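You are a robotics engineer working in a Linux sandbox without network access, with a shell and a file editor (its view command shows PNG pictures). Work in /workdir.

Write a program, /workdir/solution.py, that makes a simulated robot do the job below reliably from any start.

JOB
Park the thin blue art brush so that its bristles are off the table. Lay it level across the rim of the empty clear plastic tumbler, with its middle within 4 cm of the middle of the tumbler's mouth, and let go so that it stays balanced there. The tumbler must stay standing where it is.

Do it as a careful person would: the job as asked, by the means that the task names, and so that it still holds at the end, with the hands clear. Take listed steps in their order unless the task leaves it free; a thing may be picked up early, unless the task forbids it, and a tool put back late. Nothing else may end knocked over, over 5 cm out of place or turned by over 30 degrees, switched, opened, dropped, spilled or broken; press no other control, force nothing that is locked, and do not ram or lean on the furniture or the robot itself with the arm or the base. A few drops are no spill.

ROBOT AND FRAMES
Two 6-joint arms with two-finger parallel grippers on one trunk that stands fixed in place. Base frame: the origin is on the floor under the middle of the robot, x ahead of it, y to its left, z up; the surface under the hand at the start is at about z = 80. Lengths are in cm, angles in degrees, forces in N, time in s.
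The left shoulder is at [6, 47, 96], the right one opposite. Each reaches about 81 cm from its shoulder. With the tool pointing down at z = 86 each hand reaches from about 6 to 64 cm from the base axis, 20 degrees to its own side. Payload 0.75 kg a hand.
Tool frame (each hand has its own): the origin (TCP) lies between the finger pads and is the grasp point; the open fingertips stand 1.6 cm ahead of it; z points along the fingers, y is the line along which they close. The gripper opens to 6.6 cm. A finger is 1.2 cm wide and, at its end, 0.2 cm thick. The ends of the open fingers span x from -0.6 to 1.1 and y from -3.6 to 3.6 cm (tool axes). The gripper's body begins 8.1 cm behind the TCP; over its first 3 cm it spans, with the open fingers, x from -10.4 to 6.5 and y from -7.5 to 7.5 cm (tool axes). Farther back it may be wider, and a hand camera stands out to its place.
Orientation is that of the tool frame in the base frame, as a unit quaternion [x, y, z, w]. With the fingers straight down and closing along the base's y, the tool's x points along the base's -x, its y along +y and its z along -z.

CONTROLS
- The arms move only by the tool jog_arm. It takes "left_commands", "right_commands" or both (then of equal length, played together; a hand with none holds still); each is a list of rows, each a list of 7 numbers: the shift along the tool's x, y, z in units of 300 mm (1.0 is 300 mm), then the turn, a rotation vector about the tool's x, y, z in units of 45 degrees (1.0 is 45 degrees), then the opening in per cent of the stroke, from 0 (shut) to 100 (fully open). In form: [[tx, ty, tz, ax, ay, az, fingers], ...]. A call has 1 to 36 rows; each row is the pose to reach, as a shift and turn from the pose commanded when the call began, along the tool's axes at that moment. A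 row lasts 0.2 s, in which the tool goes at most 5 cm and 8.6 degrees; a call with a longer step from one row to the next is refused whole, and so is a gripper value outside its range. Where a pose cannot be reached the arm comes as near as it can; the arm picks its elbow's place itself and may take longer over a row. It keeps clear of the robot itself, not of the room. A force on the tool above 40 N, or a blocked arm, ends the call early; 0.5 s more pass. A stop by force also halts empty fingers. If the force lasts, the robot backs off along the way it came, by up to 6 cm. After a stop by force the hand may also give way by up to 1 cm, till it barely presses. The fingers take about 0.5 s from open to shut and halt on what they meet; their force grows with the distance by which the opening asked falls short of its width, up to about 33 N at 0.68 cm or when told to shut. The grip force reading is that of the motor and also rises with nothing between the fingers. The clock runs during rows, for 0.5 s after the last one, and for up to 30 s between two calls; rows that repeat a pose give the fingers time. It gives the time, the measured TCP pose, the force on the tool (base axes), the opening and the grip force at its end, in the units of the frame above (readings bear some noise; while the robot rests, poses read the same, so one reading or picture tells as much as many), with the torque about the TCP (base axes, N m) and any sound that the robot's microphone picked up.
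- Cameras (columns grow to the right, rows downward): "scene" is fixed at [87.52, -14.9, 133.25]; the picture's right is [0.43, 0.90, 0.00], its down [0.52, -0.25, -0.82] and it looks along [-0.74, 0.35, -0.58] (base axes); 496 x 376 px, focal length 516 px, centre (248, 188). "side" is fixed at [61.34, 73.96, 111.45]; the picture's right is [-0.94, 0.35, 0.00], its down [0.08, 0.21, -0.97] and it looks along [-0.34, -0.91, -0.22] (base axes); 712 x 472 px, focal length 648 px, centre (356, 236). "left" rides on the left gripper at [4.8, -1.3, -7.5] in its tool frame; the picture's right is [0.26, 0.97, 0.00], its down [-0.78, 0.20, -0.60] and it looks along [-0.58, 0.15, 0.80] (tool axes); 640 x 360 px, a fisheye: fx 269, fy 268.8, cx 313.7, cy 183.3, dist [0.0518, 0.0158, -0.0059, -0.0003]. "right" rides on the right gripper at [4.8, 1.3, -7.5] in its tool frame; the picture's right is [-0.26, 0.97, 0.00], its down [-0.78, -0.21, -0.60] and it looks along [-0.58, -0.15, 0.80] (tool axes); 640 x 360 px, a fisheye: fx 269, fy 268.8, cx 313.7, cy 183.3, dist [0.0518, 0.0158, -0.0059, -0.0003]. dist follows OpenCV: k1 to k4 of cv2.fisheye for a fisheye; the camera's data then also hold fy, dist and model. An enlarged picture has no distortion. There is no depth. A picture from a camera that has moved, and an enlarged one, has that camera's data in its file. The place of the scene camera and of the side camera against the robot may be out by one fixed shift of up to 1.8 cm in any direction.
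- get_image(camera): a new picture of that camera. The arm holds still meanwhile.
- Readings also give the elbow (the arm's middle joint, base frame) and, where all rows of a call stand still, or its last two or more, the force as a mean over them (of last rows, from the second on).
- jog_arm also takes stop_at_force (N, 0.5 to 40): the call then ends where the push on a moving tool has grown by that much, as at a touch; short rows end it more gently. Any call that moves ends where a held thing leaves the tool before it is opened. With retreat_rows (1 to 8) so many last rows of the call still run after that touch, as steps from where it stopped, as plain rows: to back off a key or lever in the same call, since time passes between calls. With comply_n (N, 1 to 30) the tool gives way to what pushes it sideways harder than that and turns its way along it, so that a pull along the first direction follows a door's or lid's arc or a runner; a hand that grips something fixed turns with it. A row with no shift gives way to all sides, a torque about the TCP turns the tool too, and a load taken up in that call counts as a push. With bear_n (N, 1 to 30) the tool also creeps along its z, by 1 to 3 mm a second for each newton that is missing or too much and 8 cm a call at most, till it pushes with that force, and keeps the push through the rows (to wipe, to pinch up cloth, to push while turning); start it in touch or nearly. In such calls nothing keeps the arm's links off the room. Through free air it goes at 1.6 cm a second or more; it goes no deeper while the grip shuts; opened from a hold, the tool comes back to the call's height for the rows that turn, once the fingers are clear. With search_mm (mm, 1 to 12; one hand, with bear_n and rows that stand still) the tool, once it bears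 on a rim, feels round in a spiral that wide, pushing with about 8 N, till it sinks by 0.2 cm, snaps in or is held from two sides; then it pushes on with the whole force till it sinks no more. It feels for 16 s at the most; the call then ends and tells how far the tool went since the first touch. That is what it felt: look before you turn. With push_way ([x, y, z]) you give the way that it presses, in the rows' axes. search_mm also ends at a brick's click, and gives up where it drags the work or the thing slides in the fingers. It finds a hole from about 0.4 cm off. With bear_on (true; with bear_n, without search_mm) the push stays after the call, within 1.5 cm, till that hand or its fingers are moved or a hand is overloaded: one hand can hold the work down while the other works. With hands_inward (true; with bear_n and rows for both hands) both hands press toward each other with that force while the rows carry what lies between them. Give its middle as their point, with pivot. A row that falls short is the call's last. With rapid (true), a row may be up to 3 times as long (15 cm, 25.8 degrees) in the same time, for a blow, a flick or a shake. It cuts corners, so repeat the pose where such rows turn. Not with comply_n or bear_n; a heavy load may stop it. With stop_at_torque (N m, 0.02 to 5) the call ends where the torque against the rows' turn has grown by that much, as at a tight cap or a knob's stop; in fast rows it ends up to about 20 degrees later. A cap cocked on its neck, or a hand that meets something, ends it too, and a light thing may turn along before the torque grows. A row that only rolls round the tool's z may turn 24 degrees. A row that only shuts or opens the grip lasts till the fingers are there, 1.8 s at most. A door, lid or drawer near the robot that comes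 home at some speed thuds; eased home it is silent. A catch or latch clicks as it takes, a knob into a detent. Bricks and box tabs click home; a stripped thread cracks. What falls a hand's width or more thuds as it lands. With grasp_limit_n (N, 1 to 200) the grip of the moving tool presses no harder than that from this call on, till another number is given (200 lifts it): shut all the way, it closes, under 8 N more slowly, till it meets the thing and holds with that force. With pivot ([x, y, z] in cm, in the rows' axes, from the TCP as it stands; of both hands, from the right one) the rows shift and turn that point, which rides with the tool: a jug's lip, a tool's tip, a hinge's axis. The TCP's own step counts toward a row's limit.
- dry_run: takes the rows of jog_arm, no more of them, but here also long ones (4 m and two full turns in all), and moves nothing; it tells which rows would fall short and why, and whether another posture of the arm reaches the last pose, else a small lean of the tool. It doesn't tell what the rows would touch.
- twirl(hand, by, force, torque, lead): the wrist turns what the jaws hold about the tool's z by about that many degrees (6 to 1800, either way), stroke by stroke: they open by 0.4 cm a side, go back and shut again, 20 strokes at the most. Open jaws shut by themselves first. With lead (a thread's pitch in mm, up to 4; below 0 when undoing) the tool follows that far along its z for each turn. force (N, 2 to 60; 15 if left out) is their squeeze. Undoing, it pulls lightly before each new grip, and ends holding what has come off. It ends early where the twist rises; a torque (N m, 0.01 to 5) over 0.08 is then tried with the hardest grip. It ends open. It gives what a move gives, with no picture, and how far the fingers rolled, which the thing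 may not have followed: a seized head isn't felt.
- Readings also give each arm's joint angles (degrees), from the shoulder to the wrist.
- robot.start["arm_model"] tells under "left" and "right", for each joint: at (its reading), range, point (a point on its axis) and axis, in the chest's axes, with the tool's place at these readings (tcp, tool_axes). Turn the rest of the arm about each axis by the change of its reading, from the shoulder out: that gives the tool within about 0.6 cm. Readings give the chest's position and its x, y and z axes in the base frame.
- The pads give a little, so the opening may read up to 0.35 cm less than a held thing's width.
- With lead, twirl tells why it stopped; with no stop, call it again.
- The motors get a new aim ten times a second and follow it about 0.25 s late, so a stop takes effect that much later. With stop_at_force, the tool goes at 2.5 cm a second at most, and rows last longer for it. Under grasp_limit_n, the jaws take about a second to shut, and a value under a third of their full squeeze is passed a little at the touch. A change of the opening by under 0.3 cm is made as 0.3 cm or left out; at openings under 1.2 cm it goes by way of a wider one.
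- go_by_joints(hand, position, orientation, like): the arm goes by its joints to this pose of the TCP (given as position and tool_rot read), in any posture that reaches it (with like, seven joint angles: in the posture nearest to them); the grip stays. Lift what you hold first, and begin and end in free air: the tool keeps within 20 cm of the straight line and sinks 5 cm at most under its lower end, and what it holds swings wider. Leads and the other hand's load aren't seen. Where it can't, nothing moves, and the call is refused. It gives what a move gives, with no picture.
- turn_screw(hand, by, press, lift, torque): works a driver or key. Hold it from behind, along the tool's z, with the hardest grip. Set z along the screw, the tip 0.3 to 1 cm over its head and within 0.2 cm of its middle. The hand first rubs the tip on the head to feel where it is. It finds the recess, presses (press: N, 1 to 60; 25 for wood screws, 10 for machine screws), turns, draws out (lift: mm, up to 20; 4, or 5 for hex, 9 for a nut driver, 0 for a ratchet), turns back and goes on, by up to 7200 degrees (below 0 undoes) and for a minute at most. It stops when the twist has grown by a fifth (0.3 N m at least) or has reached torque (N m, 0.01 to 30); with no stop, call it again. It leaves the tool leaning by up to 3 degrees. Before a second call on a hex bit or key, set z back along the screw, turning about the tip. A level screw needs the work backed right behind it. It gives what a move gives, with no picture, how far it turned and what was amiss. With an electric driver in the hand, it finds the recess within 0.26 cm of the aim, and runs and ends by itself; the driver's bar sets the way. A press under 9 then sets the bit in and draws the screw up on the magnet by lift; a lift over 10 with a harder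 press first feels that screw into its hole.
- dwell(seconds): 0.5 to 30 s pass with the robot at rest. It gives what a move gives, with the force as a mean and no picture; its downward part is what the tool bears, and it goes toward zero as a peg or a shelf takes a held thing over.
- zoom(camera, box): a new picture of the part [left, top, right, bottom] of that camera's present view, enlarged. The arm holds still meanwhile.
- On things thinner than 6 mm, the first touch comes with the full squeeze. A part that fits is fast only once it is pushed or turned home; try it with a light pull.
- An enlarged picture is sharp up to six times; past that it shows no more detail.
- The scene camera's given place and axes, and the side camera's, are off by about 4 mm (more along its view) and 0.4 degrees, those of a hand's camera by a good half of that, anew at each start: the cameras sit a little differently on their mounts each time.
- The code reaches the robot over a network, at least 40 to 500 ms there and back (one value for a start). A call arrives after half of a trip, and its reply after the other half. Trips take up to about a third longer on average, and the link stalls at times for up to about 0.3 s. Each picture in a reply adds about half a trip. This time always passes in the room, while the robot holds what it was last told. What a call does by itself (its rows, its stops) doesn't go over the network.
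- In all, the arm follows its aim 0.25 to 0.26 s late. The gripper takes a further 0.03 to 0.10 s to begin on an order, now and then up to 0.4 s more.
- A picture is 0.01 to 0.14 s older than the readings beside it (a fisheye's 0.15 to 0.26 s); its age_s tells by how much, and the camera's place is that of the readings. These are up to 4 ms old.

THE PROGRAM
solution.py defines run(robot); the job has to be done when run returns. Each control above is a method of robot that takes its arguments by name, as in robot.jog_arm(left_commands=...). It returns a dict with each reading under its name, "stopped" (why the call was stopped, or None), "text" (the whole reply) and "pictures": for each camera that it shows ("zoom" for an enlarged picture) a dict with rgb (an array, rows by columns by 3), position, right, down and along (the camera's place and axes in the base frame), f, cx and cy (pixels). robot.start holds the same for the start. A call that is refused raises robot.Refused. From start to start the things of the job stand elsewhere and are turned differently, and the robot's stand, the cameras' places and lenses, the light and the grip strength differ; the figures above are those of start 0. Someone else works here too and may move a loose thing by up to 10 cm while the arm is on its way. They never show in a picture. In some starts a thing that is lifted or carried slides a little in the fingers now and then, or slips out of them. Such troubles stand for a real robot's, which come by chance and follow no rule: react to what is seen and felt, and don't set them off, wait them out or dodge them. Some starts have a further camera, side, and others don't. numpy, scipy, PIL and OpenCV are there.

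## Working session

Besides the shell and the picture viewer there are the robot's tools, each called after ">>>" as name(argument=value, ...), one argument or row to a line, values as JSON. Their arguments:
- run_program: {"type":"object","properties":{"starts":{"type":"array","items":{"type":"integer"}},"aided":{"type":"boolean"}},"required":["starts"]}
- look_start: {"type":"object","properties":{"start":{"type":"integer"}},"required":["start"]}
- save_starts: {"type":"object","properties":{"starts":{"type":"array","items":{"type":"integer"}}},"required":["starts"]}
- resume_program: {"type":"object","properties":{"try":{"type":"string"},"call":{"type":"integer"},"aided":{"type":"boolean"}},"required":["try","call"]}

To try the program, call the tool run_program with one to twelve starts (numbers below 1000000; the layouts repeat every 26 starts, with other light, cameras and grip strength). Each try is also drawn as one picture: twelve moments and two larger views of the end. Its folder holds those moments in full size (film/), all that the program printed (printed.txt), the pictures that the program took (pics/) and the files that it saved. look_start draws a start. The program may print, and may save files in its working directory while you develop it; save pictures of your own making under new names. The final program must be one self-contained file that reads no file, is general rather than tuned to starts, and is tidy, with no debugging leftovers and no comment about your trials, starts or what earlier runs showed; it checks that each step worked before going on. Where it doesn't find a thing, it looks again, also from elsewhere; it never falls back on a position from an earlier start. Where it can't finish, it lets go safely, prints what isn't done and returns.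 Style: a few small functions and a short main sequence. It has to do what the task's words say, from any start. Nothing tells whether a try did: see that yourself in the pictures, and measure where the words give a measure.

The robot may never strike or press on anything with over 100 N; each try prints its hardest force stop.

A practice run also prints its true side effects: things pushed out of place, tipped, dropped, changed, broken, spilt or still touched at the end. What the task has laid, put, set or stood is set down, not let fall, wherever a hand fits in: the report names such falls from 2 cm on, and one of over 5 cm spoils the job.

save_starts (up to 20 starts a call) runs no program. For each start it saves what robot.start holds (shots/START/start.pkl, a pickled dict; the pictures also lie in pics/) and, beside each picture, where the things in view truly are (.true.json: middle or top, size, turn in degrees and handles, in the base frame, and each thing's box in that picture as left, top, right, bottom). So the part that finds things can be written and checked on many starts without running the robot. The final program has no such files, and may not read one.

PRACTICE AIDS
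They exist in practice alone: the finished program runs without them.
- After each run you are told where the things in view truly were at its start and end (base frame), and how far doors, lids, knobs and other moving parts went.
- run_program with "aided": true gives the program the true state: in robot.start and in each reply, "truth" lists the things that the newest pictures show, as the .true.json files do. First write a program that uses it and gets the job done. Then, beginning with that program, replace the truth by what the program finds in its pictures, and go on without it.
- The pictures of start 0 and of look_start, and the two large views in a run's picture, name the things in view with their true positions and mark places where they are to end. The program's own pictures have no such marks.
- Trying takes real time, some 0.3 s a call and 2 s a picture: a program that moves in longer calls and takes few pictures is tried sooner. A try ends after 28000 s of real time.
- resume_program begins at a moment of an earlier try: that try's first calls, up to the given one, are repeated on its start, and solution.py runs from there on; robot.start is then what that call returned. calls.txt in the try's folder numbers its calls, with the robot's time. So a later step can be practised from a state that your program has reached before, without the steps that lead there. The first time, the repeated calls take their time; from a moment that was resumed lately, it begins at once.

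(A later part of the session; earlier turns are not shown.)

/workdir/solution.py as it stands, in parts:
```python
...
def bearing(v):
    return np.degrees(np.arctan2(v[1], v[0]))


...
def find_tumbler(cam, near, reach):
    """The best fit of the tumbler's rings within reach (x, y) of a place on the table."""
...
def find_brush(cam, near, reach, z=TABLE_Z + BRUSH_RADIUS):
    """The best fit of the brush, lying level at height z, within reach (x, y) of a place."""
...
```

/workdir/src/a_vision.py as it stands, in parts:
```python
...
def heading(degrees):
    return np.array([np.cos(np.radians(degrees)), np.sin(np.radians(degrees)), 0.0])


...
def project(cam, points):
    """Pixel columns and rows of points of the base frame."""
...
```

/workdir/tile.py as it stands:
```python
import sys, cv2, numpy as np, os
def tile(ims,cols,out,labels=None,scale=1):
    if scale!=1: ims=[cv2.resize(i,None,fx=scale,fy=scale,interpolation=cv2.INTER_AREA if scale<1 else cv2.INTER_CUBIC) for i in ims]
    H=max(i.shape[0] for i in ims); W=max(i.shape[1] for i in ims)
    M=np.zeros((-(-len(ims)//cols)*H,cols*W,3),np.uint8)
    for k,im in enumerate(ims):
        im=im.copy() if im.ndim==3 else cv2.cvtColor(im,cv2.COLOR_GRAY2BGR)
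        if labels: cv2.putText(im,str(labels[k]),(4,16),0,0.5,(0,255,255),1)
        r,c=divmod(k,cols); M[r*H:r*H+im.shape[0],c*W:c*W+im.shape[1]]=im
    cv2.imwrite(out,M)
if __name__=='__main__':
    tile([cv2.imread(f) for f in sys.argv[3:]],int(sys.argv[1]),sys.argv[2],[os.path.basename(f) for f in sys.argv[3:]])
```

>>> run_program(
  starts=[101,202,303,404,505,606,707,808,909,1010,1111,1212],
  aided=false,
)

```text
start 101: the program ran to its end; ended at 106 s after 49 calls; force stops 0; side effects: none; picture: runs/018_start101/film.png
truly, at the start (base frame, cm): art brush middle [32.3, 8.8, 80.5], turned 122.0 degrees; plastic tumbler middle [47.6, -0.4, 83.6], turned -16.0 degrees; orange-tipped cup-l stirring stick middle [66.6, -2.9, 85.4], turned -9.0 degrees; pink-tipped cup-g stirring stick middle [65.8, 3.9, 85.4], turned -12.0 degrees
truly, at the end (base frame, cm): art brush middle [48.1, -1.1, 87.6], turned 60.0 degrees; plastic tumbler middle [47.6, -0.4, 83.6], turned -16.0 degrees
Done: the brush lies across the tumbler's rim.

start 202: the program ran to its end; ended at 121 s after 52 calls; force stops 0; side effects: none; picture: runs/018_start202/film.png
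truly, at the start (base frame, cm): art brush middle [36.5, -2.6, 80.5], turned 105.0 degrees; plastic tumbler middle [46.0, -3.0, 83.6], turned 85.0 degrees; pink-tipped cup-g stirring stick middle [65.8, 8.9, 85.4], turned -12.0 degrees; orange-tipped cup-a stirring stick middle [67.5, -21.1, 85.6], turned -108.0 degrees; pink-tipped cup-l stirring stick middle [68.2, -12.5, 85.6], turned -93.0 degrees; paint cup middle [67.0, -22.7, 83.7], turned -90.0 degrees; paint cup middle [68.1, -14.2, 83.7], turned -90.0 degrees; paint cup middle [67.1, 15.3, 83.7], turned -90.0 degrees; paint cup middle [67.3, 8.6, 83.7], turned -90.0 degrees; orange-tipped cup-l stirring stick middle [66.6, 2.1, 85.4], turned -9.0 degrees; orange-tipped cup-g stirring stick middle [68.4, 22.3, 85.6], turned 99.0 degrees; paint cup middle [68.2, -5.0, 83.7], turned -90.0 degrees; yellow-tipped cup-l stirring stick middle [69.4, -4.2, 85.4], turned -147.0 degrees; yellow-tipped cup-a stirring stick middle [68.5, -29.8, 85.6], turned -114.0 degrees; paint cup middle [68.1, 23.9, 83.7], turned -90.0 degrees; paint cup middle [67.8, -31.3, 83.7], turned -90.0 degrees
truly, at the end (base frame, cm): art brush middle [46.9, -3.9, 87.7], turned 115.0 degrees; plastic tumbler middle [46.0, -3.0, 83.6], turned 84.0 degrees
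Done: the brush lies across the tumbler's rim.

start 303: the program ran to its end; ended at 123 s after 56 calls; force stops 0; side effects: none; picture: runs/018_start303/film.png
truly, at the start (base frame, cm): art brush middle [42.4, 5.5, 80.5], turned 174.0 degrees; plastic tumbler middle [45.6, -10.7, 83.6], turned -175.0 degrees; orange-tipped cup-l stirring stick middle [66.6, -12.9, 85.4], turned -9.0 degrees; pink-tipped cup-g stirring stick middle [65.8, -6.1, 85.4], turned -12.0 degrees; paint cup middle [68.2, -20.0, 83.7], turned -90.0 degrees; paint cup middle [68.1, -13.1, 83.7], turned -90.0 degrees; yellow-tipped cup-l stirring stick middle [69.4, -19.2, 85.4], turned -147.0 degrees; pink-tipped cup-l stirring stick middle [68.2, -27.5, 85.6], turned -93.0 degrees; paint cup middle [67.3, -6.4, 83.7], turned -90.0 degrees
truly, at the end (base frame, cm): art brush middle [45.8, -10.5, 87.5], turned 140.0 degrees; plastic tumbler middle [45.6, -10.7, 83.6], turned -175.0 degrees
Done: the brush lies across the tumbler's rim.

start 404: the program ran to its end; ended at 155 s after 59 calls; force stops 0; side effects: art brush lies in tumbler empty, not on its rim; picture: runs/018_start404/film.png
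truly, at the start (base frame, cm): art brush middle [32.2, 10.2, 80.5], turned -144.0 degrees; plastic tumbler middle [38.8, -4.3, 83.6], turned 143.0 degrees; orange-tipped cup-l stirring stick middle [66.6, -7.9, 85.4], turned -9.0 degrees; pink-tipped cup-g stirring stick middle [65.8, -1.1, 85.4], turned -12.0 degrees; paint cup middle [68.1, -8.1, 83.7], turned -90.0 degrees; paint cup middle [67.3, -1.4, 83.7], turned -90.0 degrees; paint cup middle [68.2, -15.0, 83.7], turned -90.0 degrees; yellow-tipped cup-l stirring stick middle [69.4, -14.2, 85.4], turned -147.0 degrees; pink-tipped cup-l stirring stick middle [68.2, -22.5, 85.6], turned -93.0 degrees; paint cup middle [67.1, 5.3, 83.7], turned -90.0 degrees; paint cup middle [68.1, -24.2, 83.7], turned -90.0 degrees; orange-tipped cup-g stirring stick middle [68.4, 12.2, 85.6], turned 99.0 degrees; paint cup middle [68.1, 13.9, 83.7], turned -90.0 degrees; pink-tipped cup-p stirring stick middle [69.0, 22.8, 85.6], turned 132.0 degrees; paint cup middle [67.8, 24.0, 83.7], turned -90.0 degrees; orange-tipped cup-a stirring stick middle [67.5, -31.1, 85.6], turned -108.0 degrees
truly, at the end (base frame, cm): art brush middle [32.2, 10.2, 80.5], turned -144.0 degrees; plastic tumbler middle [38.8, -4.3, 83.6], turned 143.0 degrees
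Not done: the brush could not be laid across the tumbler's rim.

start 505: the program ran to its end; ended at 101 s after 44 calls; force stops 0; side effects: none; picture: runs/018_start505/film.png
truly, at the start (base frame, cm): art brush middle [34.7, -2.3, 80.5], turned 105.0 degrees; plastic tumbler middle [46.6, -1.7, 83.6], turned -26.0 degrees; pink-tipped cup-g stirring stick middle [65.8, -11.1, 85.4], turned -12.0 degrees; paint cup middle [67.8, 14.1, 83.7], turned -90.0 degrees; pink-tipped cup-p stirring stick middle [69.0, 12.8, 85.6], turned 132.0 degrees; orange-tipped cup-g stirring stick middle [68.4, 2.3, 85.6], turned 99.0 degrees; paint cup middle [68.1, 3.9, 83.7], turned -90.0 degrees; orange-tipped cup-l stirring stick middle [66.6, -17.9, 85.4], turned -9.0 degrees; yellow-tipped cup-p stirring stick middle [69.4, 19.9, 85.4], turned 36.0 degrees; paint cup middle [67.1, -4.7, 83.7], turned -90.0 degrees; paint cup middle [67.3, -11.4, 83.7], turned -90.0 degrees; paint cup middle [68.1, -18.1, 83.7], turned -90.0 degrees; paint cup middle [70.6, 20.8, 83.7], turned -90.0 degrees; yellow-tipped cup-l stirring stick middle [69.4, -24.2, 85.4], turned -147.0 degrees; paint cup middle [68.2, -25.0, 83.7], turned -90.0 degrees; paint cup middle [69.7, 28.0, 83.7], turned -90.0 degrees
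truly, at the end (base frame, cm): art brush middle [47.3, -2.0, 87.6], turned 124.0 degrees; plastic tumbler middle [46.6, -1.7, 83.6], turned -26.0 degrees
Done: the brush lies across the tumbler's rim.

start 606: the program ran to its end; ended at 80 s after 32 calls; force stops 0; side effects: none; picture: runs/018_start606/film.png
truly, at the start (base frame, cm): art brush middle [42.4, 0.5, 80.5], turned 119.0 degrees; plastic tumbler middle [54.0, 5.0, 83.6], turned -90.0 degrees; orange-tipped cup-l stirring stick middle [71.6, -2.9, 85.4], turned -9.0 degrees; pink-tipped cup-l stirring stick middle [73.2, -17.5, 85.6], turned -93.0 degrees
truly, at the end (base frame, cm): art brush middle [54.8, 4.4, 87.7], turned 85.0 degrees; plastic tumbler middle [54.0, 5.0, 83.6], turned -90.0 degrees
Done: the brush lies across the tumbler's rim.

start 707: the program ran to its end; ended at 81 s after 33 calls; force stops 0; side effects: none; picture: runs/018_start707/film.png
truly, at the start (base frame, cm): art brush middle [25.2, 3.2, 80.5], turned -96.0 degrees; plastic tumbler middle [37.3, 2.9, 83.6], turned 47.0 degrees; orange-tipped cup-l stirring stick middle [66.6, -7.9, 85.4], turned -9.0 degrees; pink-tipped cup-g stirring stick middle [65.8, -1.1, 85.4], turned -12.0 degrees; paint cup middle [68.1, -8.1, 83.7], turned -90.0 degrees; paint cup middle [67.3, -1.4, 83.7], turned -90.0 degrees; paint cup middle [68.2, -15.0, 83.7], turned -90.0 degrees; yellow-tipped cup-l stirring stick middle [69.4, -14.2, 85.4], turned -147.0 degrees; pink-tipped cup-l stirring stick middle [68.2, -22.5, 85.6], turned -93.0 degrees; paint cup middle [67.1, 5.3, 83.7], turned -90.0 degrees; paint cup middle [68.1, -24.2, 83.7], turned -90.0 degrees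; orange-tipped cup-a stirring stick middle [67.5, -31.1, 85.6], turned -108.0 degrees; orange-tipped cup-g stirring stick middle [68.4, 12.3, 85.6], turned 99.0 degrees; paint cup middle [67.0, -32.7, 83.7], turned -90.0 degrees; paint cup middle [68.1, 13.9, 83.7], turned -90.0 degrees; pink-tipped cup-p stirring stick middle [69.0, 22.8, 85.6], turned 132.0 degrees
truly, at the end (base frame, cm): art brush middle [37.5, 3.4, 87.7], turned -97.0 degrees; plastic tumbler middle [37.3, 2.9, 83.6], turned 47.0 degrees
Done: the brush lies across the tumbler's rim.

start 808: the program ran to its end; ended at 69 s after 32 calls; force stops 0; side effects: none; picture: runs/018_start808/film.png
truly, at the start (base frame, cm): art brush middle [34.5, 19.0, 80.5], turned 90.0 degrees; plastic tumbler middle [44.9, 9.3, 83.6], turned -147.0 degrees; yellow-tipped cup-p stirring stick middle [69.4, 34.9, 85.4], turned 36.0 degrees; paint cup middle [67.8, 29.0, 83.7], turned -90.0 degrees; pink-tipped cup-p stirring stick middle [69.0, 27.8, 85.6], turned 132.0 degrees; paint cup middle [70.6, 35.8, 83.7], turned -90.0 degrees; paint cup middle [69.7, 43.0, 83.7], turned -90.0 degrees; orange-tipped cup-p stirring stick middle [71.0, 43.7, 85.4], turned -150.0 degrees; plastic tumbler middle [68.1, 51.0, 83.8], turned -90.0 degrees; orange-tipped cup-g stirring stick middle [68.4, 17.2, 85.6], turned 99.0 degrees; paint cup middle [68.1, 18.9, 83.7], turned -90.0 degrees; orange-tipped cup-l stirring stick middle [66.6, -2.9, 85.4], turned -9.0 degrees; pink-tipped cup-g stirring stick middle [65.8, 3.9, 85.4], turned -12.0 degrees; paint cup middle [68.1, -3.1, 83.7], turned -90.0 degrees; paint cup middle [68.2, -10.0, 83.7], turned -90.0 degrees; yellow-tipped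 cup-l stirring stick middle [69.4, -9.2, 85.4], turned -147.0 degrees
truly, at the end (base frame, cm): art brush middle [45.9, 8.2, 87.7], turned 91.0 degrees; plastic tumbler middle [44.9, 9.3, 83.6], turned -147.0 degrees
Done: the brush lies across the tumbler's rim.

start 909: the program ran to its end; ended at 73 s after 36 calls; force stops 0; side effects: none; picture: runs/018_start909/film.png
truly, at the start (base frame, cm): art brush middle [36.0, -9.7, 80.5], turned 102.0 degrees; plastic tumbler middle [49.5, 0.5, 83.6], turned 0.0 degrees; pink-tipped cup-g stirring stick middle [70.8, -1.1, 85.4], turned -12.0 degrees; orange-tipped cup-l stirring stick middle [71.6, -7.9, 85.4], turned -9.0 degrees; paint cup middle [72.1, 5.3, 83.7], turned -90.0 degrees; orange-tipped cup-g stirring stick middle [73.4, 12.2, 85.6], turned 99.0 degrees; paint cup middle [73.1, 13.9, 83.7], turned -90.0 degrees
truly, at the end (base frame, cm): art brush middle [50.2, 0.3, 87.7], turned 97.0 degrees; plastic tumbler middle [49.5, 0.5, 83.6], turned 0.0 degrees
Done: the brush lies across the tumbler's rim.

start 1010: the program ran to its end; ended at 132 s after 58 calls; force stops 0; side effects: none; picture: runs/018_start1010/film.png
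truly, at the start (base frame, cm): art brush middle [36.7, 10.2, 80.5], turned 116.0 degrees; plastic tumbler middle [49.3, -2.1, 83.6], turned -1.0 degrees; orange-tipped cup-l stirring stick middle [66.6, -7.9, 85.4], turned -9.0 degrees; pink-tipped cup-g stirring stick middle [65.8, -1.1, 85.4], turned -12.0 degrees; paint cup middle [68.1, -8.1, 83.7], turned -90.0 degrees; paint cup middle [68.2, -15.0, 83.7], turned -90.0 degrees; paint cup middle [67.3, -1.4, 83.7], turned -90.0 degrees; yellow-tipped cup-l stirring stick middle [69.4, -14.2, 85.4], turned -147.0 degrees; pink-tipped cup-l stirring stick middle [68.2, -22.5, 85.6], turned -93.0 degrees; paint cup middle [68.1, -24.2, 83.7], turned -90.0 degrees; paint cup middle [67.1, 5.3, 83.7], turned -90.0 degrees; orange-tipped cup-g stirring stick middle [68.4, 12.2, 85.6], turned 99.0 degrees; paint cup middle [68.1, 13.9, 83.7], turned -90.0 degrees; orange-tipped cup-a stirring stick middle [67.5, -31.1, 85.6], turned -108.0 degrees; pink-tipped cup-p stirring stick middle [69.0, 22.8, 85.6], turned 132.0 degrees; paint cup middle [67.8, 24.0, 83.7], turned -90.0 degrees
truly, at the end (base frame, cm): art brush middle [50.1, -2.2, 87.7], turned 132.0 degrees; plastic tumbler middle [49.3, -2.1, 83.6], turned -1.0 degrees
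Done: the brush lies across the tumbler's rim.

start 1111: the program ran to its end; ended at 69 s after 33 calls; force stops 0; side effects: none; picture: runs/018_start1111/film.png
truly, at the start (base frame, cm): art brush middle [44.4, -12.9, 80.5], turned 19.0 degrees; plastic tumbler middle [44.3, 7.6, 83.6], turned 92.0 degrees; orange-tipped cup-l stirring stick middle [66.6, -7.9, 85.4], turned -9.0 degrees; pink-tipped cup-g stirring stick middle [65.8, -1.1, 85.4], turned -12.0 degrees; paint cup middle [68.2, -15.0, 83.7], turned -90.0 degrees; paint cup middle [68.1, -8.1, 83.7], turned -90.0 degrees; pink-tipped cup-l stirring stick middle [68.2, -22.5, 85.6], turned -93.0 degrees; yellow-tipped cup-l stirring stick middle [69.4, -14.2, 85.4], turned -147.0 degrees; paint cup middle [67.3, -1.4, 83.7], turned -90.0 degrees; paint cup middle [68.1, -24.2, 83.7], turned -90.0 degrees; orange-tipped cup-a stirring stick middle [67.5, -31.1, 85.6], turned -108.0 degrees; paint cup middle [67.1, 5.3, 83.7], turned -90.0 degrees; paint cup middle [67.0, -32.7, 83.7], turned -90.0 degrees
truly, at the end (base frame, cm): art brush middle [44.3, 7.9, 87.6], turned -46.0 degrees; plastic tumbler middle [44.3, 7.6, 83.6], turned 92.0 degrees
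Done: the brush lies across the tumbler's rim.

start 1212: the program ran to its end; ended at 75 s after 37 calls; force stops 0; side effects: none; picture: runs/018_start1212/film.png
truly, at the start (base frame, cm): art brush middle [36.5, 1.9, 80.5], turned 90.0 degrees; plastic tumbler middle [44.3, -6.5, 83.6], turned -11.0 degrees; orange-tipped cup-g stirring stick middle [68.4, 12.2, 85.6], turned 99.0 degrees; paint cup middle [68.1, 13.9, 83.7], turned -90.0 degrees; pink-tipped cup-p stirring stick middle [69.0, 22.8, 85.6], turned 132.0 degrees; orange-tipped cup-l stirring stick middle [66.6, -7.9, 85.4], turned -9.0 degrees; paint cup middle [67.1, 5.3, 83.7], turned -90.0 degrees; paint cup middle [67.8, 24.0, 83.7], turned -90.0 degrees; pink-tipped cup-g stirring stick middle [65.8, -1.1, 85.4], turned -12.0 degrees; pink-tipped cup-l stirring stick middle [68.2, -22.5, 85.6], turned -93.0 degrees; paint cup middle [68.2, -15.0, 83.7], turned -90.0 degrees; yellow-tipped cup-l stirring stick middle [69.4, -14.2, 85.4], turned -147.0 degrees; yellow-tipped cup-p stirring stick middle [69.4, 29.9, 85.4], turned 36.0 degrees; paint cup middle [68.1, -24.2, 83.7], turned -90.0 degrees; paint cup middle [68.1, -8.1, 83.7], turned -90.0 degrees; orange-tipped cup-a stirring stick middle [67.5, -31.1, 85.6], turned -108.0 degrees
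truly, at the end (base frame, cm): art brush middle [44.7, -6.9, 87.7], turned 107.0 degrees; plastic tumbler middle [44.3, -6.5, 83.6], turned -12.0 degrees
Done: the brush lies across the tumbler's rim.
```

View /workdir/runs/018_start404/film.png

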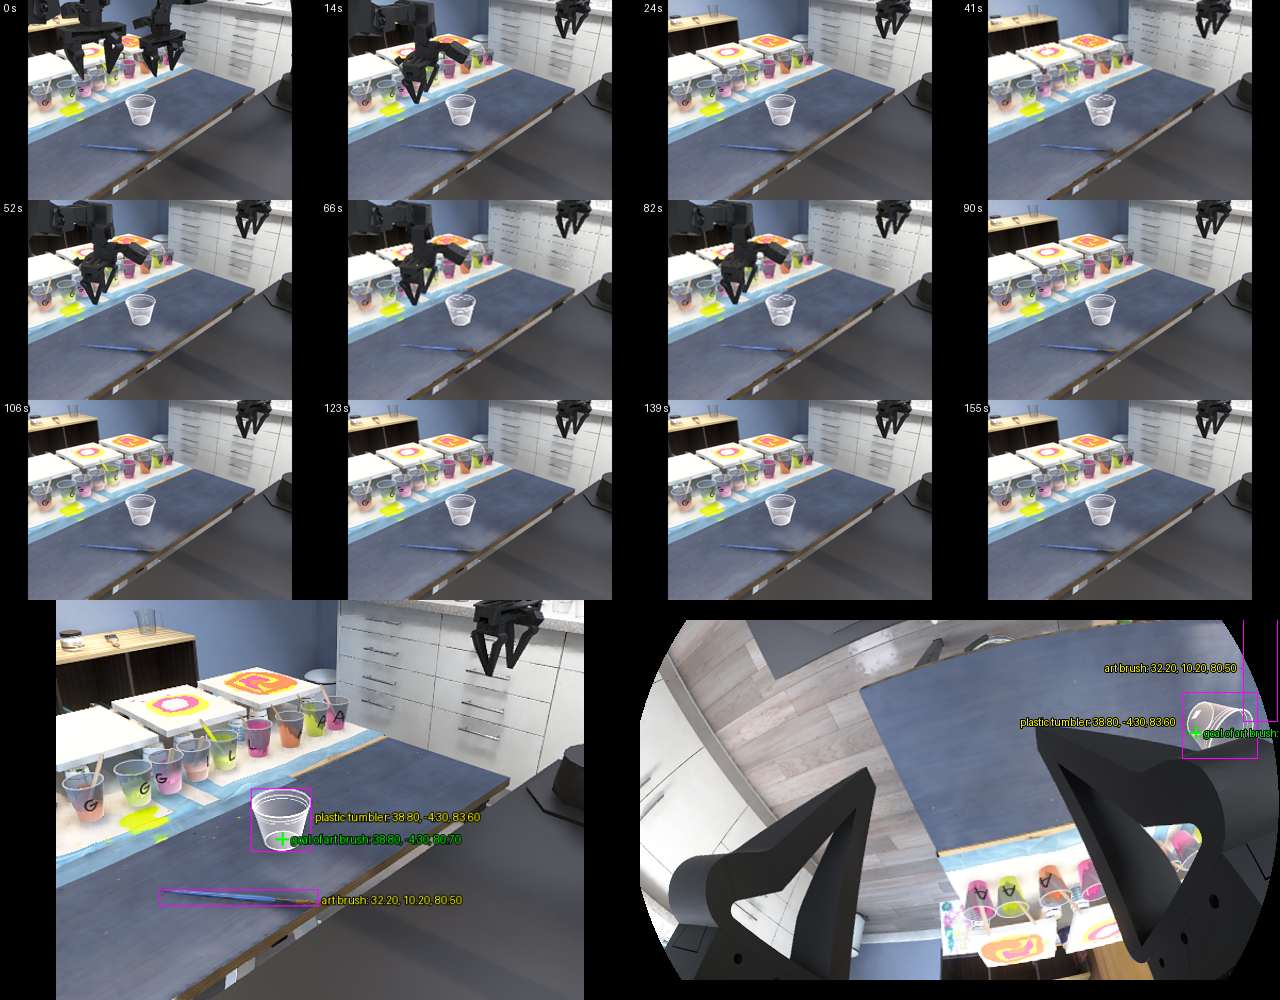

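```bash
cd /workdir && cut -c1-160 runs/018_start404/calls.txt | head -70; ls runs/018_start404/pics | head -100; cat data.py; cat t_pic.py
```

```text
1 0.1 s get_image
2 7.1 s jog_arm
3 11.3 s jog_arm
4 11.4 s get_image
5 13.7 s get_image
6 14.1 s get_image
7 16.0 s jog_arm
8 16.1 s get_image
9 18.9 s get_image
10 19.6 s get_image
11 24.3 s jog_arm
12 24.4 s get_image
13 33.0 s jog_arm
14 33.1 s get_image
15 36.0 s get_image
16 36.5 s get_image
17 41.1 s jog_arm
18 41.2 s get_image
19 49.6 s jog_arm
20 49.7 s get_image
21 52.5 s get_image
22 53.0 s get_image
23 57.7 s jog_arm
24 57.8 s get_image
25 66.0 s jog_arm
26 66.1 s get_image
27 69.1 s get_image
28 69.7 s get_image
29 74.2 s jog_arm
30 74.4 s get_image
31 82.2 s jog_arm
32 82.3 s get_image
33 85.0 s get_image
34 85.5 s get_image
35 90.3 s jog_arm
36 90.4 s get_image
37 98.4 s jog_arm
38 98.5 s get_image
39 101.0 s get_image
40 101.6 s get_image
41 106.3 s jog_arm
42 106.4 s get_image
43 114.5 s jog_arm
44 114.6 s get_image
45 117.3 s get_image
46 117.9 s get_image
47 122.7 s jog_arm
48 122.7 s get_image
49 130.8 s jog_arm
50 130.8 s get_image
51 133.4 s get_image
52 134.0 s get_image
53 138.5 s jog_arm
54 138.6 s get_image
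55 147.0 s jog_arm
56 147.1 s get_image
57 149.6 s get_image
58 150.1 s get_image
59 154.8 s jog_arm
000_left.json
000_left.png
000_right.json
000_right.png
000_scene.json
000_scene.png
000_side.json
000_side.png
001_scene.json
001_scene.png
005_left.json
005_left.png
006_scene.json
006_scene.png
007_side.json
007_side.png
009_left.json
009_left.png
010_scene.json
010_scene.png
011_side.json
011_side.png
014_scene.json
014_scene.png
017_left.json
017_left.png
018_scene.json
018_scene.png
019_side.json
019_side.png
022_scene.json
022_scene.png
025_left.json
025_left.png
026_scene.json
026_scene.png
027_side.json
027_side.png
030_scene.json
030_scene.png
033_left.json
033_left.png
034_scene.json
034_scene.png
035_side.json
035_side.png
038_scene.json
038_scene.png
041_left.json
041_left.png
042_scene.json
042_scene.png
043_side.json
043_side.png
046_scene.json
046_scene.png
049_left.json
049_left.png
050_scene.json
050_scene.png
051_side.json
051_side.png
053_scene.json
053_scene.png
056_left.json
056_left.png
057_scene.json
057_scene.png
058_side.json
058_side.png
060_scene.json
060_scene.png
063_left.json
063_left.png
064_scene.json
064_scene.png
065_side.json
065_side.png
067_scene.json
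067_scene.png
070_left.json
070_left.png
071_scene.json
071_scene.png
072_side.json
072_side.png
import pickle, glob, json, numpy as np
def thing(tr,name):
    c=[t for t in tr if t['name']==name and t['centre'][0]<63]
    return c[0] if c else None
def shot(i):
    s=pickle.load(open(f'shots/{i}/start.pkl','rb')); tr=[]
    for f in glob.glob(f'shots/{i}/pics/*.true.json'): tr+=json.load(open(f))['things']
    return s,thing(tr,'art brush'),thing(tr,'plastic tumbler')
def shots(): return sorted(int(p.split('/')[1]) for p in glob.glob('shots/*'))
def log(d): return pickle.load(open(f'runs/{d}/log.pkl','rb'))
import sys,pickle,cv2; from tile import tile
# usage: out  run:note:index ...
ims=[];lab=[]
for a in sys.argv[2:]:
    d,k,i=a.split(':'); L=pickle.load(open(f'runs/{d}/log.pkl','rb')); got=[]
    for n,kw,r in L:
        if n=='get_image' and kw['camera'] in('left','right'): im=r['pictures'][kw['camera']]['rgb']
        if n=='note' and kw==k: got.append(im)
    ims.append(cv2.cvtColor(got[int(i)],cv2.COLOR_RGB2BGR)); lab.append(a)
tile(ims,2,sys.argv[1],lab)
```

```bash
cd /workdir && cat > t_run.py <<'E'
import sys,json,glob,cv2,numpy as np
import solution as S
def load(p):
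    c=json.load(open(p[:-4]+'.json')); c={k:(np.array(v) if isinstance(v,list) else v) for k,v in c.items()}
    c['rgb']=cv2.cvtColor(cv2.imread(p),cv2.COLOR_BGR2RGB); return c
if __name__=='__main__':
    for p in sys.argv[1:]:
        c=load(p)
        b=S.find_brush(c,S.WORK_MIDDLE,S.WORK_REACH); t=S.find_tumbler(c,S.WORK_MIDDLE,S.WORK_REACH)
        print(p,b.middle.round(1),round(S.bearing(b.way)),round(b.score,2),'|',t.mouth.round(1),round(t.score,2))
E
cat runs/018_start404/pics/001_scene.json; python3 t_run.py runs/018_start404/pics/{001_scene,006_scene,007_side,014_scene,005_left}.png
python3 - <<'E'
import cv2,numpy as np
d='runs/018_start404/pics/'
a=cv2.resize(cv2.imread(d+'014_scene.png'),None,fx=2,fy=2,interpolation=cv2.INTER_CUBIC)
cv2.imwrite('v1.png',a)
E
```

```text
{"position": [-17.32, 45.93, 129.14], "right": [-0.7174, -0.6967, 0.0], "down": [-0.3321, 0.342, -0.8791], "along": [0.6125, -0.6306, -0.4767], "f": 516.5, "cx": 248.0, "cy": 188.0, "age_s": 0.03}runs/018_start404/pics/001_scene.png [33.9 10.2 80.4] -142 9.0 | [40.4 -4.6 87.3] 0.82
runs/018_start404/pics/006_scene.png [33.9 10.2 80.4] -142 8.81 | [40.4 -4.6 87.3] 0.83
runs/018_start404/pics/007_side.png [31.1  8.9 80.4] -144 9.65 | [38.7 -5.3 87.4] 0.78
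runs/018_start404/pics/014_scene.png [33.9 10.2 80.4] -142 9.01 | [40.4 -4.6 87.3] 0.84
runs/018_start404/pics/005_left.png [26.5  6.  80.4] -144 2.76 | [ 19.  -32.3  86.8] 0.03
```

View /workdir/v1.png

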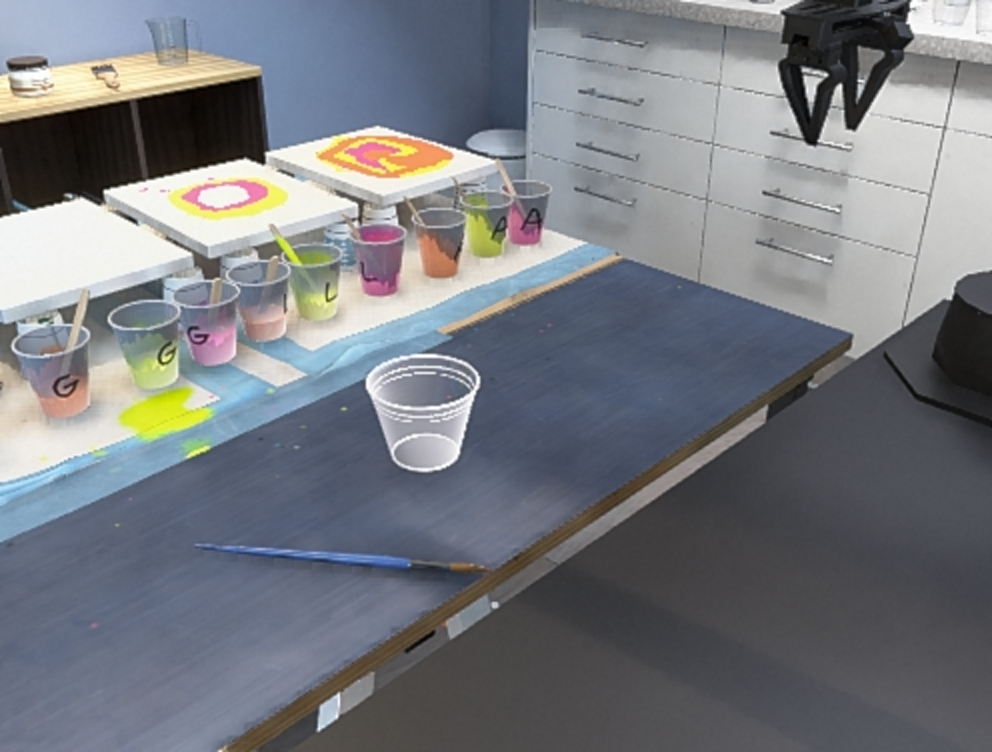

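```bash
cd /workdir && cat > t_404.py <<'E'
import sys,cv2,numpy as np, solution as S
from t_run import load
from tile import tile
d='runs/018_start404/pics/'
ims=[];lab=[]
for n in ('005','009','017','025'):
    c=load(d+n+'_left.png')
    b=S.find_brush(c,np.array([33.9,10.2,80.4]),(12,12)); t=S.find_tumbler(c,np.array([40.4,-4.6,87.3]),(13,13))
    print(n,c['position'],c['along'],b.middle.round(1),round(S.bearing(b.way)),round(b.score,2),'|',t.mouth.round(1),round(t.score,2))
    im=cv2.cvtColor(c['rgb'],cv2.COLOR_RGB2BGR).copy()
    for (m,w,col) in ((np.array([32.2,10.2,80.5]),S.heading(-144),(0,255,0)),(b.middle,b.way,(0,0,255))):
        P=m+np.array([-11.3,0,5.3,8.4,11.3])[:,None]*w
        u,v=S.project(c,P)
        for x,y in zip(u,v): cv2.circle(im,(int(x),int(y)),3,col,1)
    ims.append(im); lab.append(n)
tile(ims,2,'v1.png',lab)
E
python3 t_404.py
```

```text
005 [ 38.02  14.93 104.62] [-0.3597 -0.477  -0.8019] [26.4  6.  80.4] -144 2.8 | [ 32.  -10.7  85.9] 0.02
009 [ 29.83   9.65 104.1 ] [-0.3727 -0.4623 -0.8046] [22.2  5.9 80.4] -86 1.95 | [38.  -4.8 87.6] 0.17
017 [ 38.35  15.12 104.13] [-0.3582 -0.4781 -0.802 ] [22.8 20.5 80.4] -92 2.51 | [32.6 -8.7 87.2] 0.03
025 [ 38.25  15.32 104.31] [-0.3582 -0.4785 -0.8018] [30.4  8.4 80.4] -138 2.47 | [ 32.4 -10.5  85.8] 0.02
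```

View /workdir/v1.png

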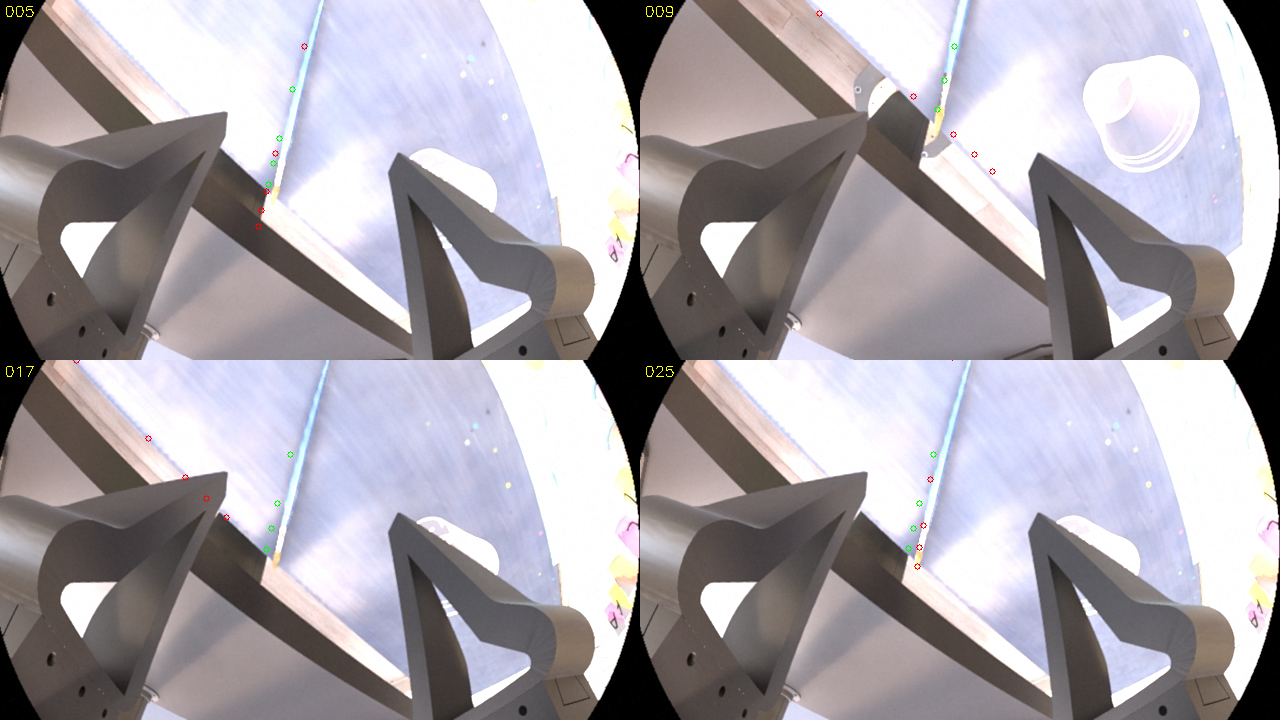

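```bash
cd /workdir && cat > t_expo.py <<'E'
import glob,cv2,numpy as np,re
rows=[]
for d in sorted(glob.glob('runs/0*_start*')):
    if int(d[5:8])<9: continue
    fs=sorted(glob.glob(d+'/pics/*_left.png')+glob.glob(d+'/pics/*_right.png'))
    v=[]
    for f in fs:
        im=cv2.imread(f)[20:300,120:520]
        v.append(((im.max(2)>250).mean(),(im.min(2)>245).mean(),im.mean(),f.split('/')[-1][:-4]))
    rows.append((max(x[0] for x in v),d,v))
rows.sort(key=lambda r:-r[0])
for m,d,v in rows[:14]:
    print(d,' '.join(f"{n[:5]}:{a:.2f}/{c:.0f}" for a,b,c,n in v[:13]))
print(len(rows),np.percentile([r[0] for r in rows],[10,50,75,90,95]))
E
python3 t_expo.py
python3 - <<'E'
import cv2
from tile import tile
d='runs/018_start404/pics/'
tile([cv2.imread(d+f) for f in ('000_left.png','000_right.png')],2,'v1.png',['l','r'])
E
```

```text
runs/018_start404 000_l:0.76/219 000_r:0.08/132 005_l:0.48/190 009_l:0.31/175 017_l:0.23/177 025_l:0.40/187 033_l:0.26/179 041_l:0.26/179 049_l:0.16/170 056_l:0.28/181 063_l:0.37/186 070_l:0.18/172
runs/015_start52 000_l:0.22/169 000_r:0.16/145 008_l:0.05/135 012_r:0.03/126
runs/016_start52 000_l:0.22/169 000_r:0.16/145 008_l:0.05/135 012_r:0.03/126 016_l:0.02/101 020_l:0.01/108 025_l:0.00/106 030_l:0.00/89 034_l:0.12/118 036_l:0.14/123 039_l:0.13/123 041_l:0.09/115 043_l:0.10/118
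runs/015_start54 000_l:0.21/148 000_r:0.11/131 007_l:0.06/124 012_l:0.01/103 016_l:0.01/100 021_l:0.00/91 026_l:0.00/89 033_l:0.08/103 035_l:0.06/109 037_l:0.12/124 044_l:0.06/118 048_l:0.01/107 053_l:0.00/96
runs/017_start74 000_l:0.20/145 000_r:0.00/106 005_r:0.00/95 011_r:0.00/82 020_l:0.00/89 025_l:0.00/85 031_l:0.00/76 036_l:0.00/67 040_l:0.08/111 043_l:0.07/113 045_l:0.06/108 048_l:0.08/115 050_l:0.03/102
runs/017_start66 000_l:0.19/159 000_r:0.12/137 007_r:0.00/102 011_r:0.00/99 016_r:0.00/97 021_r:0.00/107 026_r:0.00/93 029_r:0.00/105 031_r:0.00/115 034_r:0.00/108 036_r:0.00/105 039_r:0.01/120 042_r:0.00/95
runs/016_start62 000_l:0.08/119 000_r:0.09/114 005_r:0.01/101 009_r:0.00/82 014_r:0.00/77 024_r:0.06/122 027_r:0.00/88 032_r:0.00/73 037_r:0.00/66 042_r:0.05/113 044_r:0.05/114 047_r:0.03/107 049_r:0.05/115
runs/010_start7 000_l:0.19/143 000_r:0.04/108 005_l:0.02/101 009_l:0.01/93 014_l:0.00/93 019_l:0.00/82 023_l:0.08/112 025_l:0.10/117 029_l:0.10/119 032_l:0.09/119 034_l:0.08/117 037_l:0.10/126 041_l:0.05/115
runs/011_start18 000_l:0.09/125 000_r:0.12/131 005_r:0.06/124 009_r:0.01/98 014_r:0.00/95 019_r:0.00/92 024_r:0.11/120 027_r:0.11/120 029_r:0.19/136 032_r:0.11/126 035_r:0.10/128
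runs/012_start42 000_l:0.17/149 000_r:0.01/124 005_r:0.05/118 009_r:0.01/107 014_r:0.00/81 028_r:0.00/109 031_r:0.00/105 036_r:0.02/100 050_r:0.00/101 054_r:0.00/101 059_r:0.01/97 072_r:0.00/104 075_r:0.00/105
runs/013_start42 000_l:0.17/149 000_r:0.01/124 005_r:0.04/118 009_r:0.02/107 014_r:0.00/79 019_r:0.00/82 039_l:0.00/107 043_l:0.00/91 048_l:0.00/110 053_l:0.00/105 059_l:0.00/84 062_l:0.00/94 064_l:0.00/97
runs/016_start64 000_l:0.16/141 000_r:0.08/124 005_l:0.01/112 009_l:0.00/95 014_l:0.00/89 019_l:0.00/92 023_l:0.11/113 025_l:0.09/112 028_l:0.06/109 030_l:0.04/105 033_l:0.03/113 036_l:0.15/135
runs/015_start59 000_l:0.16/149 000_r:0.14/143 005_l:0.00/103 009_l:0.00/94 014_l:0.00/94 019_l:0.00/93 023_l:0.05/103 025_l:0.04/101 026_l:0.05/103 029_l:0.03/97 030_l:0.01/94 032_l:0.05/105 035_l:0.06/107
runs/016_start31 000_l:0.16/143 000_r:0.09/124 005_l:0.02/106 009_l:0.00/92 014_l:0.00/83 019_l:0.00/83 023_l:0.05/113 025_l:0.03/113 028_l:0.05/120 030_l:0.02/109 033_l:0.02/110 035_l:0.02/112 039_l:0.07/120
92 [0.0515     0.10241964 0.13066741 0.17181161 0.19495625]
```

View /workdir/v1.png

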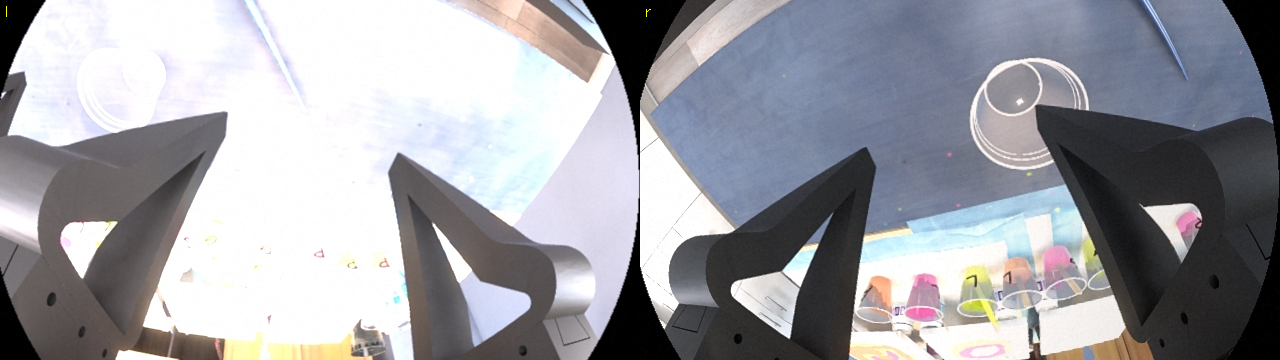

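>>> save_starts(
  starts=[404,120,121,122,123,124,125,126,127,128,129,130,131,132,133,134,135,136,137,138],
)

```text
shots/404: start.pkl, pics/000_scene.true.json, pics/000_right.true.json, pics/000_left.true.json, pics/000_side.true.json
shots/120: start.pkl, pics/000_scene.true.json, pics/000_right.true.json, pics/000_left.true.json, pics/000_side.true.json
shots/121: start.pkl, pics/000_scene.true.json, pics/000_right.true.json, pics/000_left.true.json, pics/000_side.true.json
shots/122: start.pkl, pics/000_scene.true.json, pics/000_right.true.json, pics/000_left.true.json, pics/000_side.true.json
shots/123: start.pkl, pics/000_scene.true.json, pics/000_right.true.json, pics/000_left.true.json, pics/000_side.true.json
shots/124: start.pkl, pics/000_scene.true.json, pics/000_right.true.json, pics/000_left.true.json, pics/000_side.true.json
shots/125: start.pkl, pics/000_scene.true.json, pics/000_right.true.json, pics/000_left.true.json, pics/000_side.true.json
shots/126: start.pkl, pics/000_scene.true.json, pics/000_right.true.json, pics/000_left.true.json, pics/000_side.true.json
shots/127: start.pkl, pics/000_scene.true.json, pics/000_right.true.json, pics/000_left.true.json, pics/000_side.true.json
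shots/128: start.pkl, pics/000_scene.true.json, pics/000_right.true.json, pics/000_left.true.json, pics/000_side.true.json
shots/129: start.pkl, pics/000_scene.true.json, pics/000_right.true.json, pics/000_left.true.json, pics/000_side.true.json
shots/130: start.pkl, pics/000_scene.true.json, pics/000_right.true.json, pics/000_left.true.json, pics/000_side.true.json
shots/131: start.pkl, pics/000_scene.true.json, pics/000_right.true.json, pics/000_left.true.json, pics/000_side.true.json
shots/132: start.pkl, pics/000_scene.true.json, pics/000_right.true.json, pics/000_left.true.json, pics/000_side.true.json
shots/133: start.pkl, pics/000_scene.true.json, pics/000_right.true.json, pics/000_left.true.json, pics/000_side.true.json
shots/134: start.pkl, pics/000_scene.true.json, pics/000_right.true.json, pics/000_left.true.json, pics/000_side.true.json
shots/135: start.pkl, pics/000_scene.true.json, pics/000_right.true.json, pics/000_left.true.json, pics/000_side.true.json
shots/136: start.pkl, pics/000_scene.true.json, pics/000_right.true.json, pics/000_left.true.json, pics/000_side.true.json
shots/137: start.pkl, pics/000_scene.true.json, pics/000_right.true.json, pics/000_left.true.json, pics/000_side.true.json
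shots/138: start.pkl, pics/000_scene.true.json, pics/000_right.true.json, pics/000_left.true.json, pics/000_side.true.json
```

>>> save_starts(
  starts=[140,141,142,143,144,145,146,147,148,149,150,151,152,153,154,155,156,157,158,159],
)

```text
shots/140: start.pkl, pics/000_scene.true.json, pics/000_right.true.json, pics/000_left.true.json, pics/000_side.true.json
shots/141: start.pkl, pics/000_scene.true.json, pics/000_right.true.json, pics/000_left.true.json, pics/000_side.true.json
shots/142: start.pkl, pics/000_scene.true.json, pics/000_right.true.json, pics/000_left.true.json, pics/000_side.true.json
shots/143: start.pkl, pics/000_scene.true.json, pics/000_right.true.json, pics/000_left.true.json, pics/000_side.true.json
shots/144: start.pkl, pics/000_scene.true.json, pics/000_right.true.json, pics/000_left.true.json, pics/000_side.true.json
shots/145: start.pkl, pics/000_scene.true.json, pics/000_right.true.json, pics/000_left.true.json, pics/000_side.true.json
shots/146: start.pkl, pics/000_scene.true.json, pics/000_right.true.json, pics/000_left.true.json, pics/000_side.true.json
shots/147: start.pkl, pics/000_scene.true.json, pics/000_right.true.json, pics/000_left.true.json, pics/000_side.true.json
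shots/148: start.pkl, pics/000_scene.true.json, pics/000_right.true.json, pics/000_left.true.json, pics/000_side.true.json
shots/149: start.pkl, pics/000_scene.true.json, pics/000_right.true.json, pics/000_left.true.json, pics/000_side.true.json
shots/150: start.pkl, pics/000_scene.true.json, pics/000_right.true.json, pics/000_left.true.json, pics/000_side.true.json
shots/151: start.pkl, pics/000_scene.true.json, pics/000_right.true.json, pics/000_left.true.json, pics/000_side.true.json
shots/152: start.pkl, pics/000_scene.true.json, pics/000_right.true.json, pics/000_left.true.json, pics/000_side.true.json
shots/153: start.pkl, pics/000_scene.true.json, pics/000_right.true.json, pics/000_left.true.json, pics/000_side.true.json
shots/154: start.pkl, pics/000_scene.true.json, pics/000_right.true.json, pics/000_left.true.json, pics/000_side.true.json
shots/155: start.pkl, pics/000_scene.true.json, pics/000_right.true.json, pics/000_left.true.json, pics/000_side.true.json
shots/156: start.pkl, pics/000_scene.true.json, pics/000_right.true.json, pics/000_left.true.json, pics/000_side.true.json
shots/157: start.pkl, pics/000_scene.true.json, pics/000_right.true.json, pics/000_left.true.json, pics/000_side.true.json
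shots/158: start.pkl, pics/000_scene.true.json, pics/000_right.true.json, pics/000_left.true.json, pics/000_side.true.json
shots/159: start.pkl, pics/000_scene.true.json, pics/000_right.true.json, pics/000_left.true.json, pics/000_side.true.json
```

>>> save_starts(
  starts=[160,161,162,163,164,165,166,167,168,169,170,171,172,173,174,175,176,177,178,179],
)

```text
shots/160: start.pkl, pics/000_scene.true.json, pics/000_right.true.json, pics/000_left.true.json, pics/000_side.true.json
shots/161: start.pkl, pics/000_scene.true.json, pics/000_right.true.json, pics/000_left.true.json, pics/000_side.true.json
shots/162: start.pkl, pics/000_scene.true.json, pics/000_right.true.json, pics/000_left.true.json, pics/000_side.true.json
shots/163: start.pkl, pics/000_scene.true.json, pics/000_right.true.json, pics/000_left.true.json, pics/000_side.true.json
shots/164: start.pkl, pics/000_scene.true.json, pics/000_right.true.json, pics/000_left.true.json, pics/000_side.true.json
shots/165: start.pkl, pics/000_scene.true.json, pics/000_right.true.json, pics/000_left.true.json, pics/000_side.true.json
shots/166: start.pkl, pics/000_scene.true.json, pics/000_right.true.json, pics/000_left.true.json, pics/000_side.true.json
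shots/167: start.pkl, pics/000_scene.true.json, pics/000_right.true.json, pics/000_left.true.json, pics/000_side.true.json
shots/168: start.pkl, pics/000_scene.true.json, pics/000_right.true.json, pics/000_left.true.json, pics/000_side.true.json
shots/169: start.pkl, pics/000_scene.true.json, pics/000_right.true.json, pics/000_left.true.json, pics/000_side.true.json
shots/170: start.pkl, pics/000_scene.true.json, pics/000_right.true.json, pics/000_left.true.json, pics/000_side.true.json
shots/171: start.pkl, pics/000_scene.true.json, pics/000_right.true.json, pics/000_left.true.json, pics/000_side.true.json
shots/172: start.pkl, pics/000_scene.true.json, pics/000_right.true.json, pics/000_left.true.json, pics/000_side.true.json
shots/173: start.pkl, pics/000_scene.true.json, pics/000_right.true.json, pics/000_left.true.json, pics/000_side.true.json
shots/174: start.pkl, pics/000_scene.true.json, pics/000_right.true.json, pics/000_left.true.json, pics/000_side.true.json
shots/175: start.pkl, pics/000_scene.true.json, pics/000_right.true.json, pics/000_left.true.json, pics/000_side.true.json
shots/176: start.pkl, pics/000_scene.true.json, pics/000_right.true.json, pics/000_left.true.json, pics/000_side.true.json
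shots/177: start.pkl, pics/000_scene.true.json, pics/000_right.true.json, pics/000_left.true.json, pics/000_side.true.json
shots/178: start.pkl, pics/000_scene.true.json, pics/000_right.true.json, pics/000_left.true.json, pics/000_side.true.json
shots/179: start.pkl, pics/000_scene.true.json, pics/000_right.true.json, pics/000_left.true.json, pics/000_side.true.json
```

>>> save_starts(
  starts=[180,181,182,183,184,185,186,187,188,189,190,191,192,193,194,195,196,197,198,199],
)

```text
shots/180: start.pkl, pics/000_scene.true.json, pics/000_right.true.json, pics/000_left.true.json, pics/000_side.true.json
shots/181: start.pkl, pics/000_scene.true.json, pics/000_right.true.json, pics/000_left.true.json, pics/000_side.true.json
shots/182: start.pkl, pics/000_scene.true.json, pics/000_right.true.json, pics/000_left.true.json, pics/000_side.true.json
shots/183: start.pkl, pics/000_scene.true.json, pics/000_right.true.json, pics/000_left.true.json, pics/000_side.true.json
shots/184: start.pkl, pics/000_scene.true.json, pics/000_right.true.json, pics/000_left.true.json, pics/000_side.true.json
shots/185: start.pkl, pics/000_scene.true.json, pics/000_right.true.json, pics/000_left.true.json, pics/000_side.true.json
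shots/186: start.pkl, pics/000_scene.true.json, pics/000_right.true.json, pics/000_left.true.json, pics/000_side.true.json
shots/187: start.pkl, pics/000_scene.true.json, pics/000_right.true.json, pics/000_left.true.json, pics/000_side.true.json
shots/188: start.pkl, pics/000_scene.true.json, pics/000_right.true.json, pics/000_left.true.json, pics/000_side.true.json
shots/189: start.pkl, pics/000_scene.true.json, pics/000_right.true.json, pics/000_left.true.json, pics/000_side.true.json
shots/190: start.pkl, pics/000_scene.true.json, pics/000_right.true.json, pics/000_left.true.json, pics/000_side.true.json
shots/191: start.pkl, pics/000_scene.true.json, pics/000_right.true.json, pics/000_left.true.json, pics/000_side.true.json
shots/192: start.pkl, pics/000_scene.true.json, pics/000_right.true.json, pics/000_left.true.json, pics/000_side.true.json
shots/193: start.pkl, pics/000_scene.true.json, pics/000_right.true.json, pics/000_left.true.json, pics/000_side.true.json
shots/194: start.pkl, pics/000_scene.true.json, pics/000_right.true.json, pics/000_left.true.json, pics/000_side.true.json
shots/195: start.pkl, pics/000_scene.true.json, pics/000_right.true.json, pics/000_left.true.json, pics/000_side.true.json
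shots/196: start.pkl, pics/000_scene.true.json, pics/000_right.true.json, pics/000_left.true.json, pics/000_side.true.json
shots/197: start.pkl, pics/000_scene.true.json, pics/000_right.true.json, pics/000_left.true.json, pics/000_side.true.json
shots/198: start.pkl, pics/000_scene.true.json, pics/000_right.true.json, pics/000_left.true.json, pics/000_side.true.json
shots/199: start.pkl, pics/000_scene.true.json, pics/000_right.true.json, pics/000_left.true.json, pics/000_side.true.json
```

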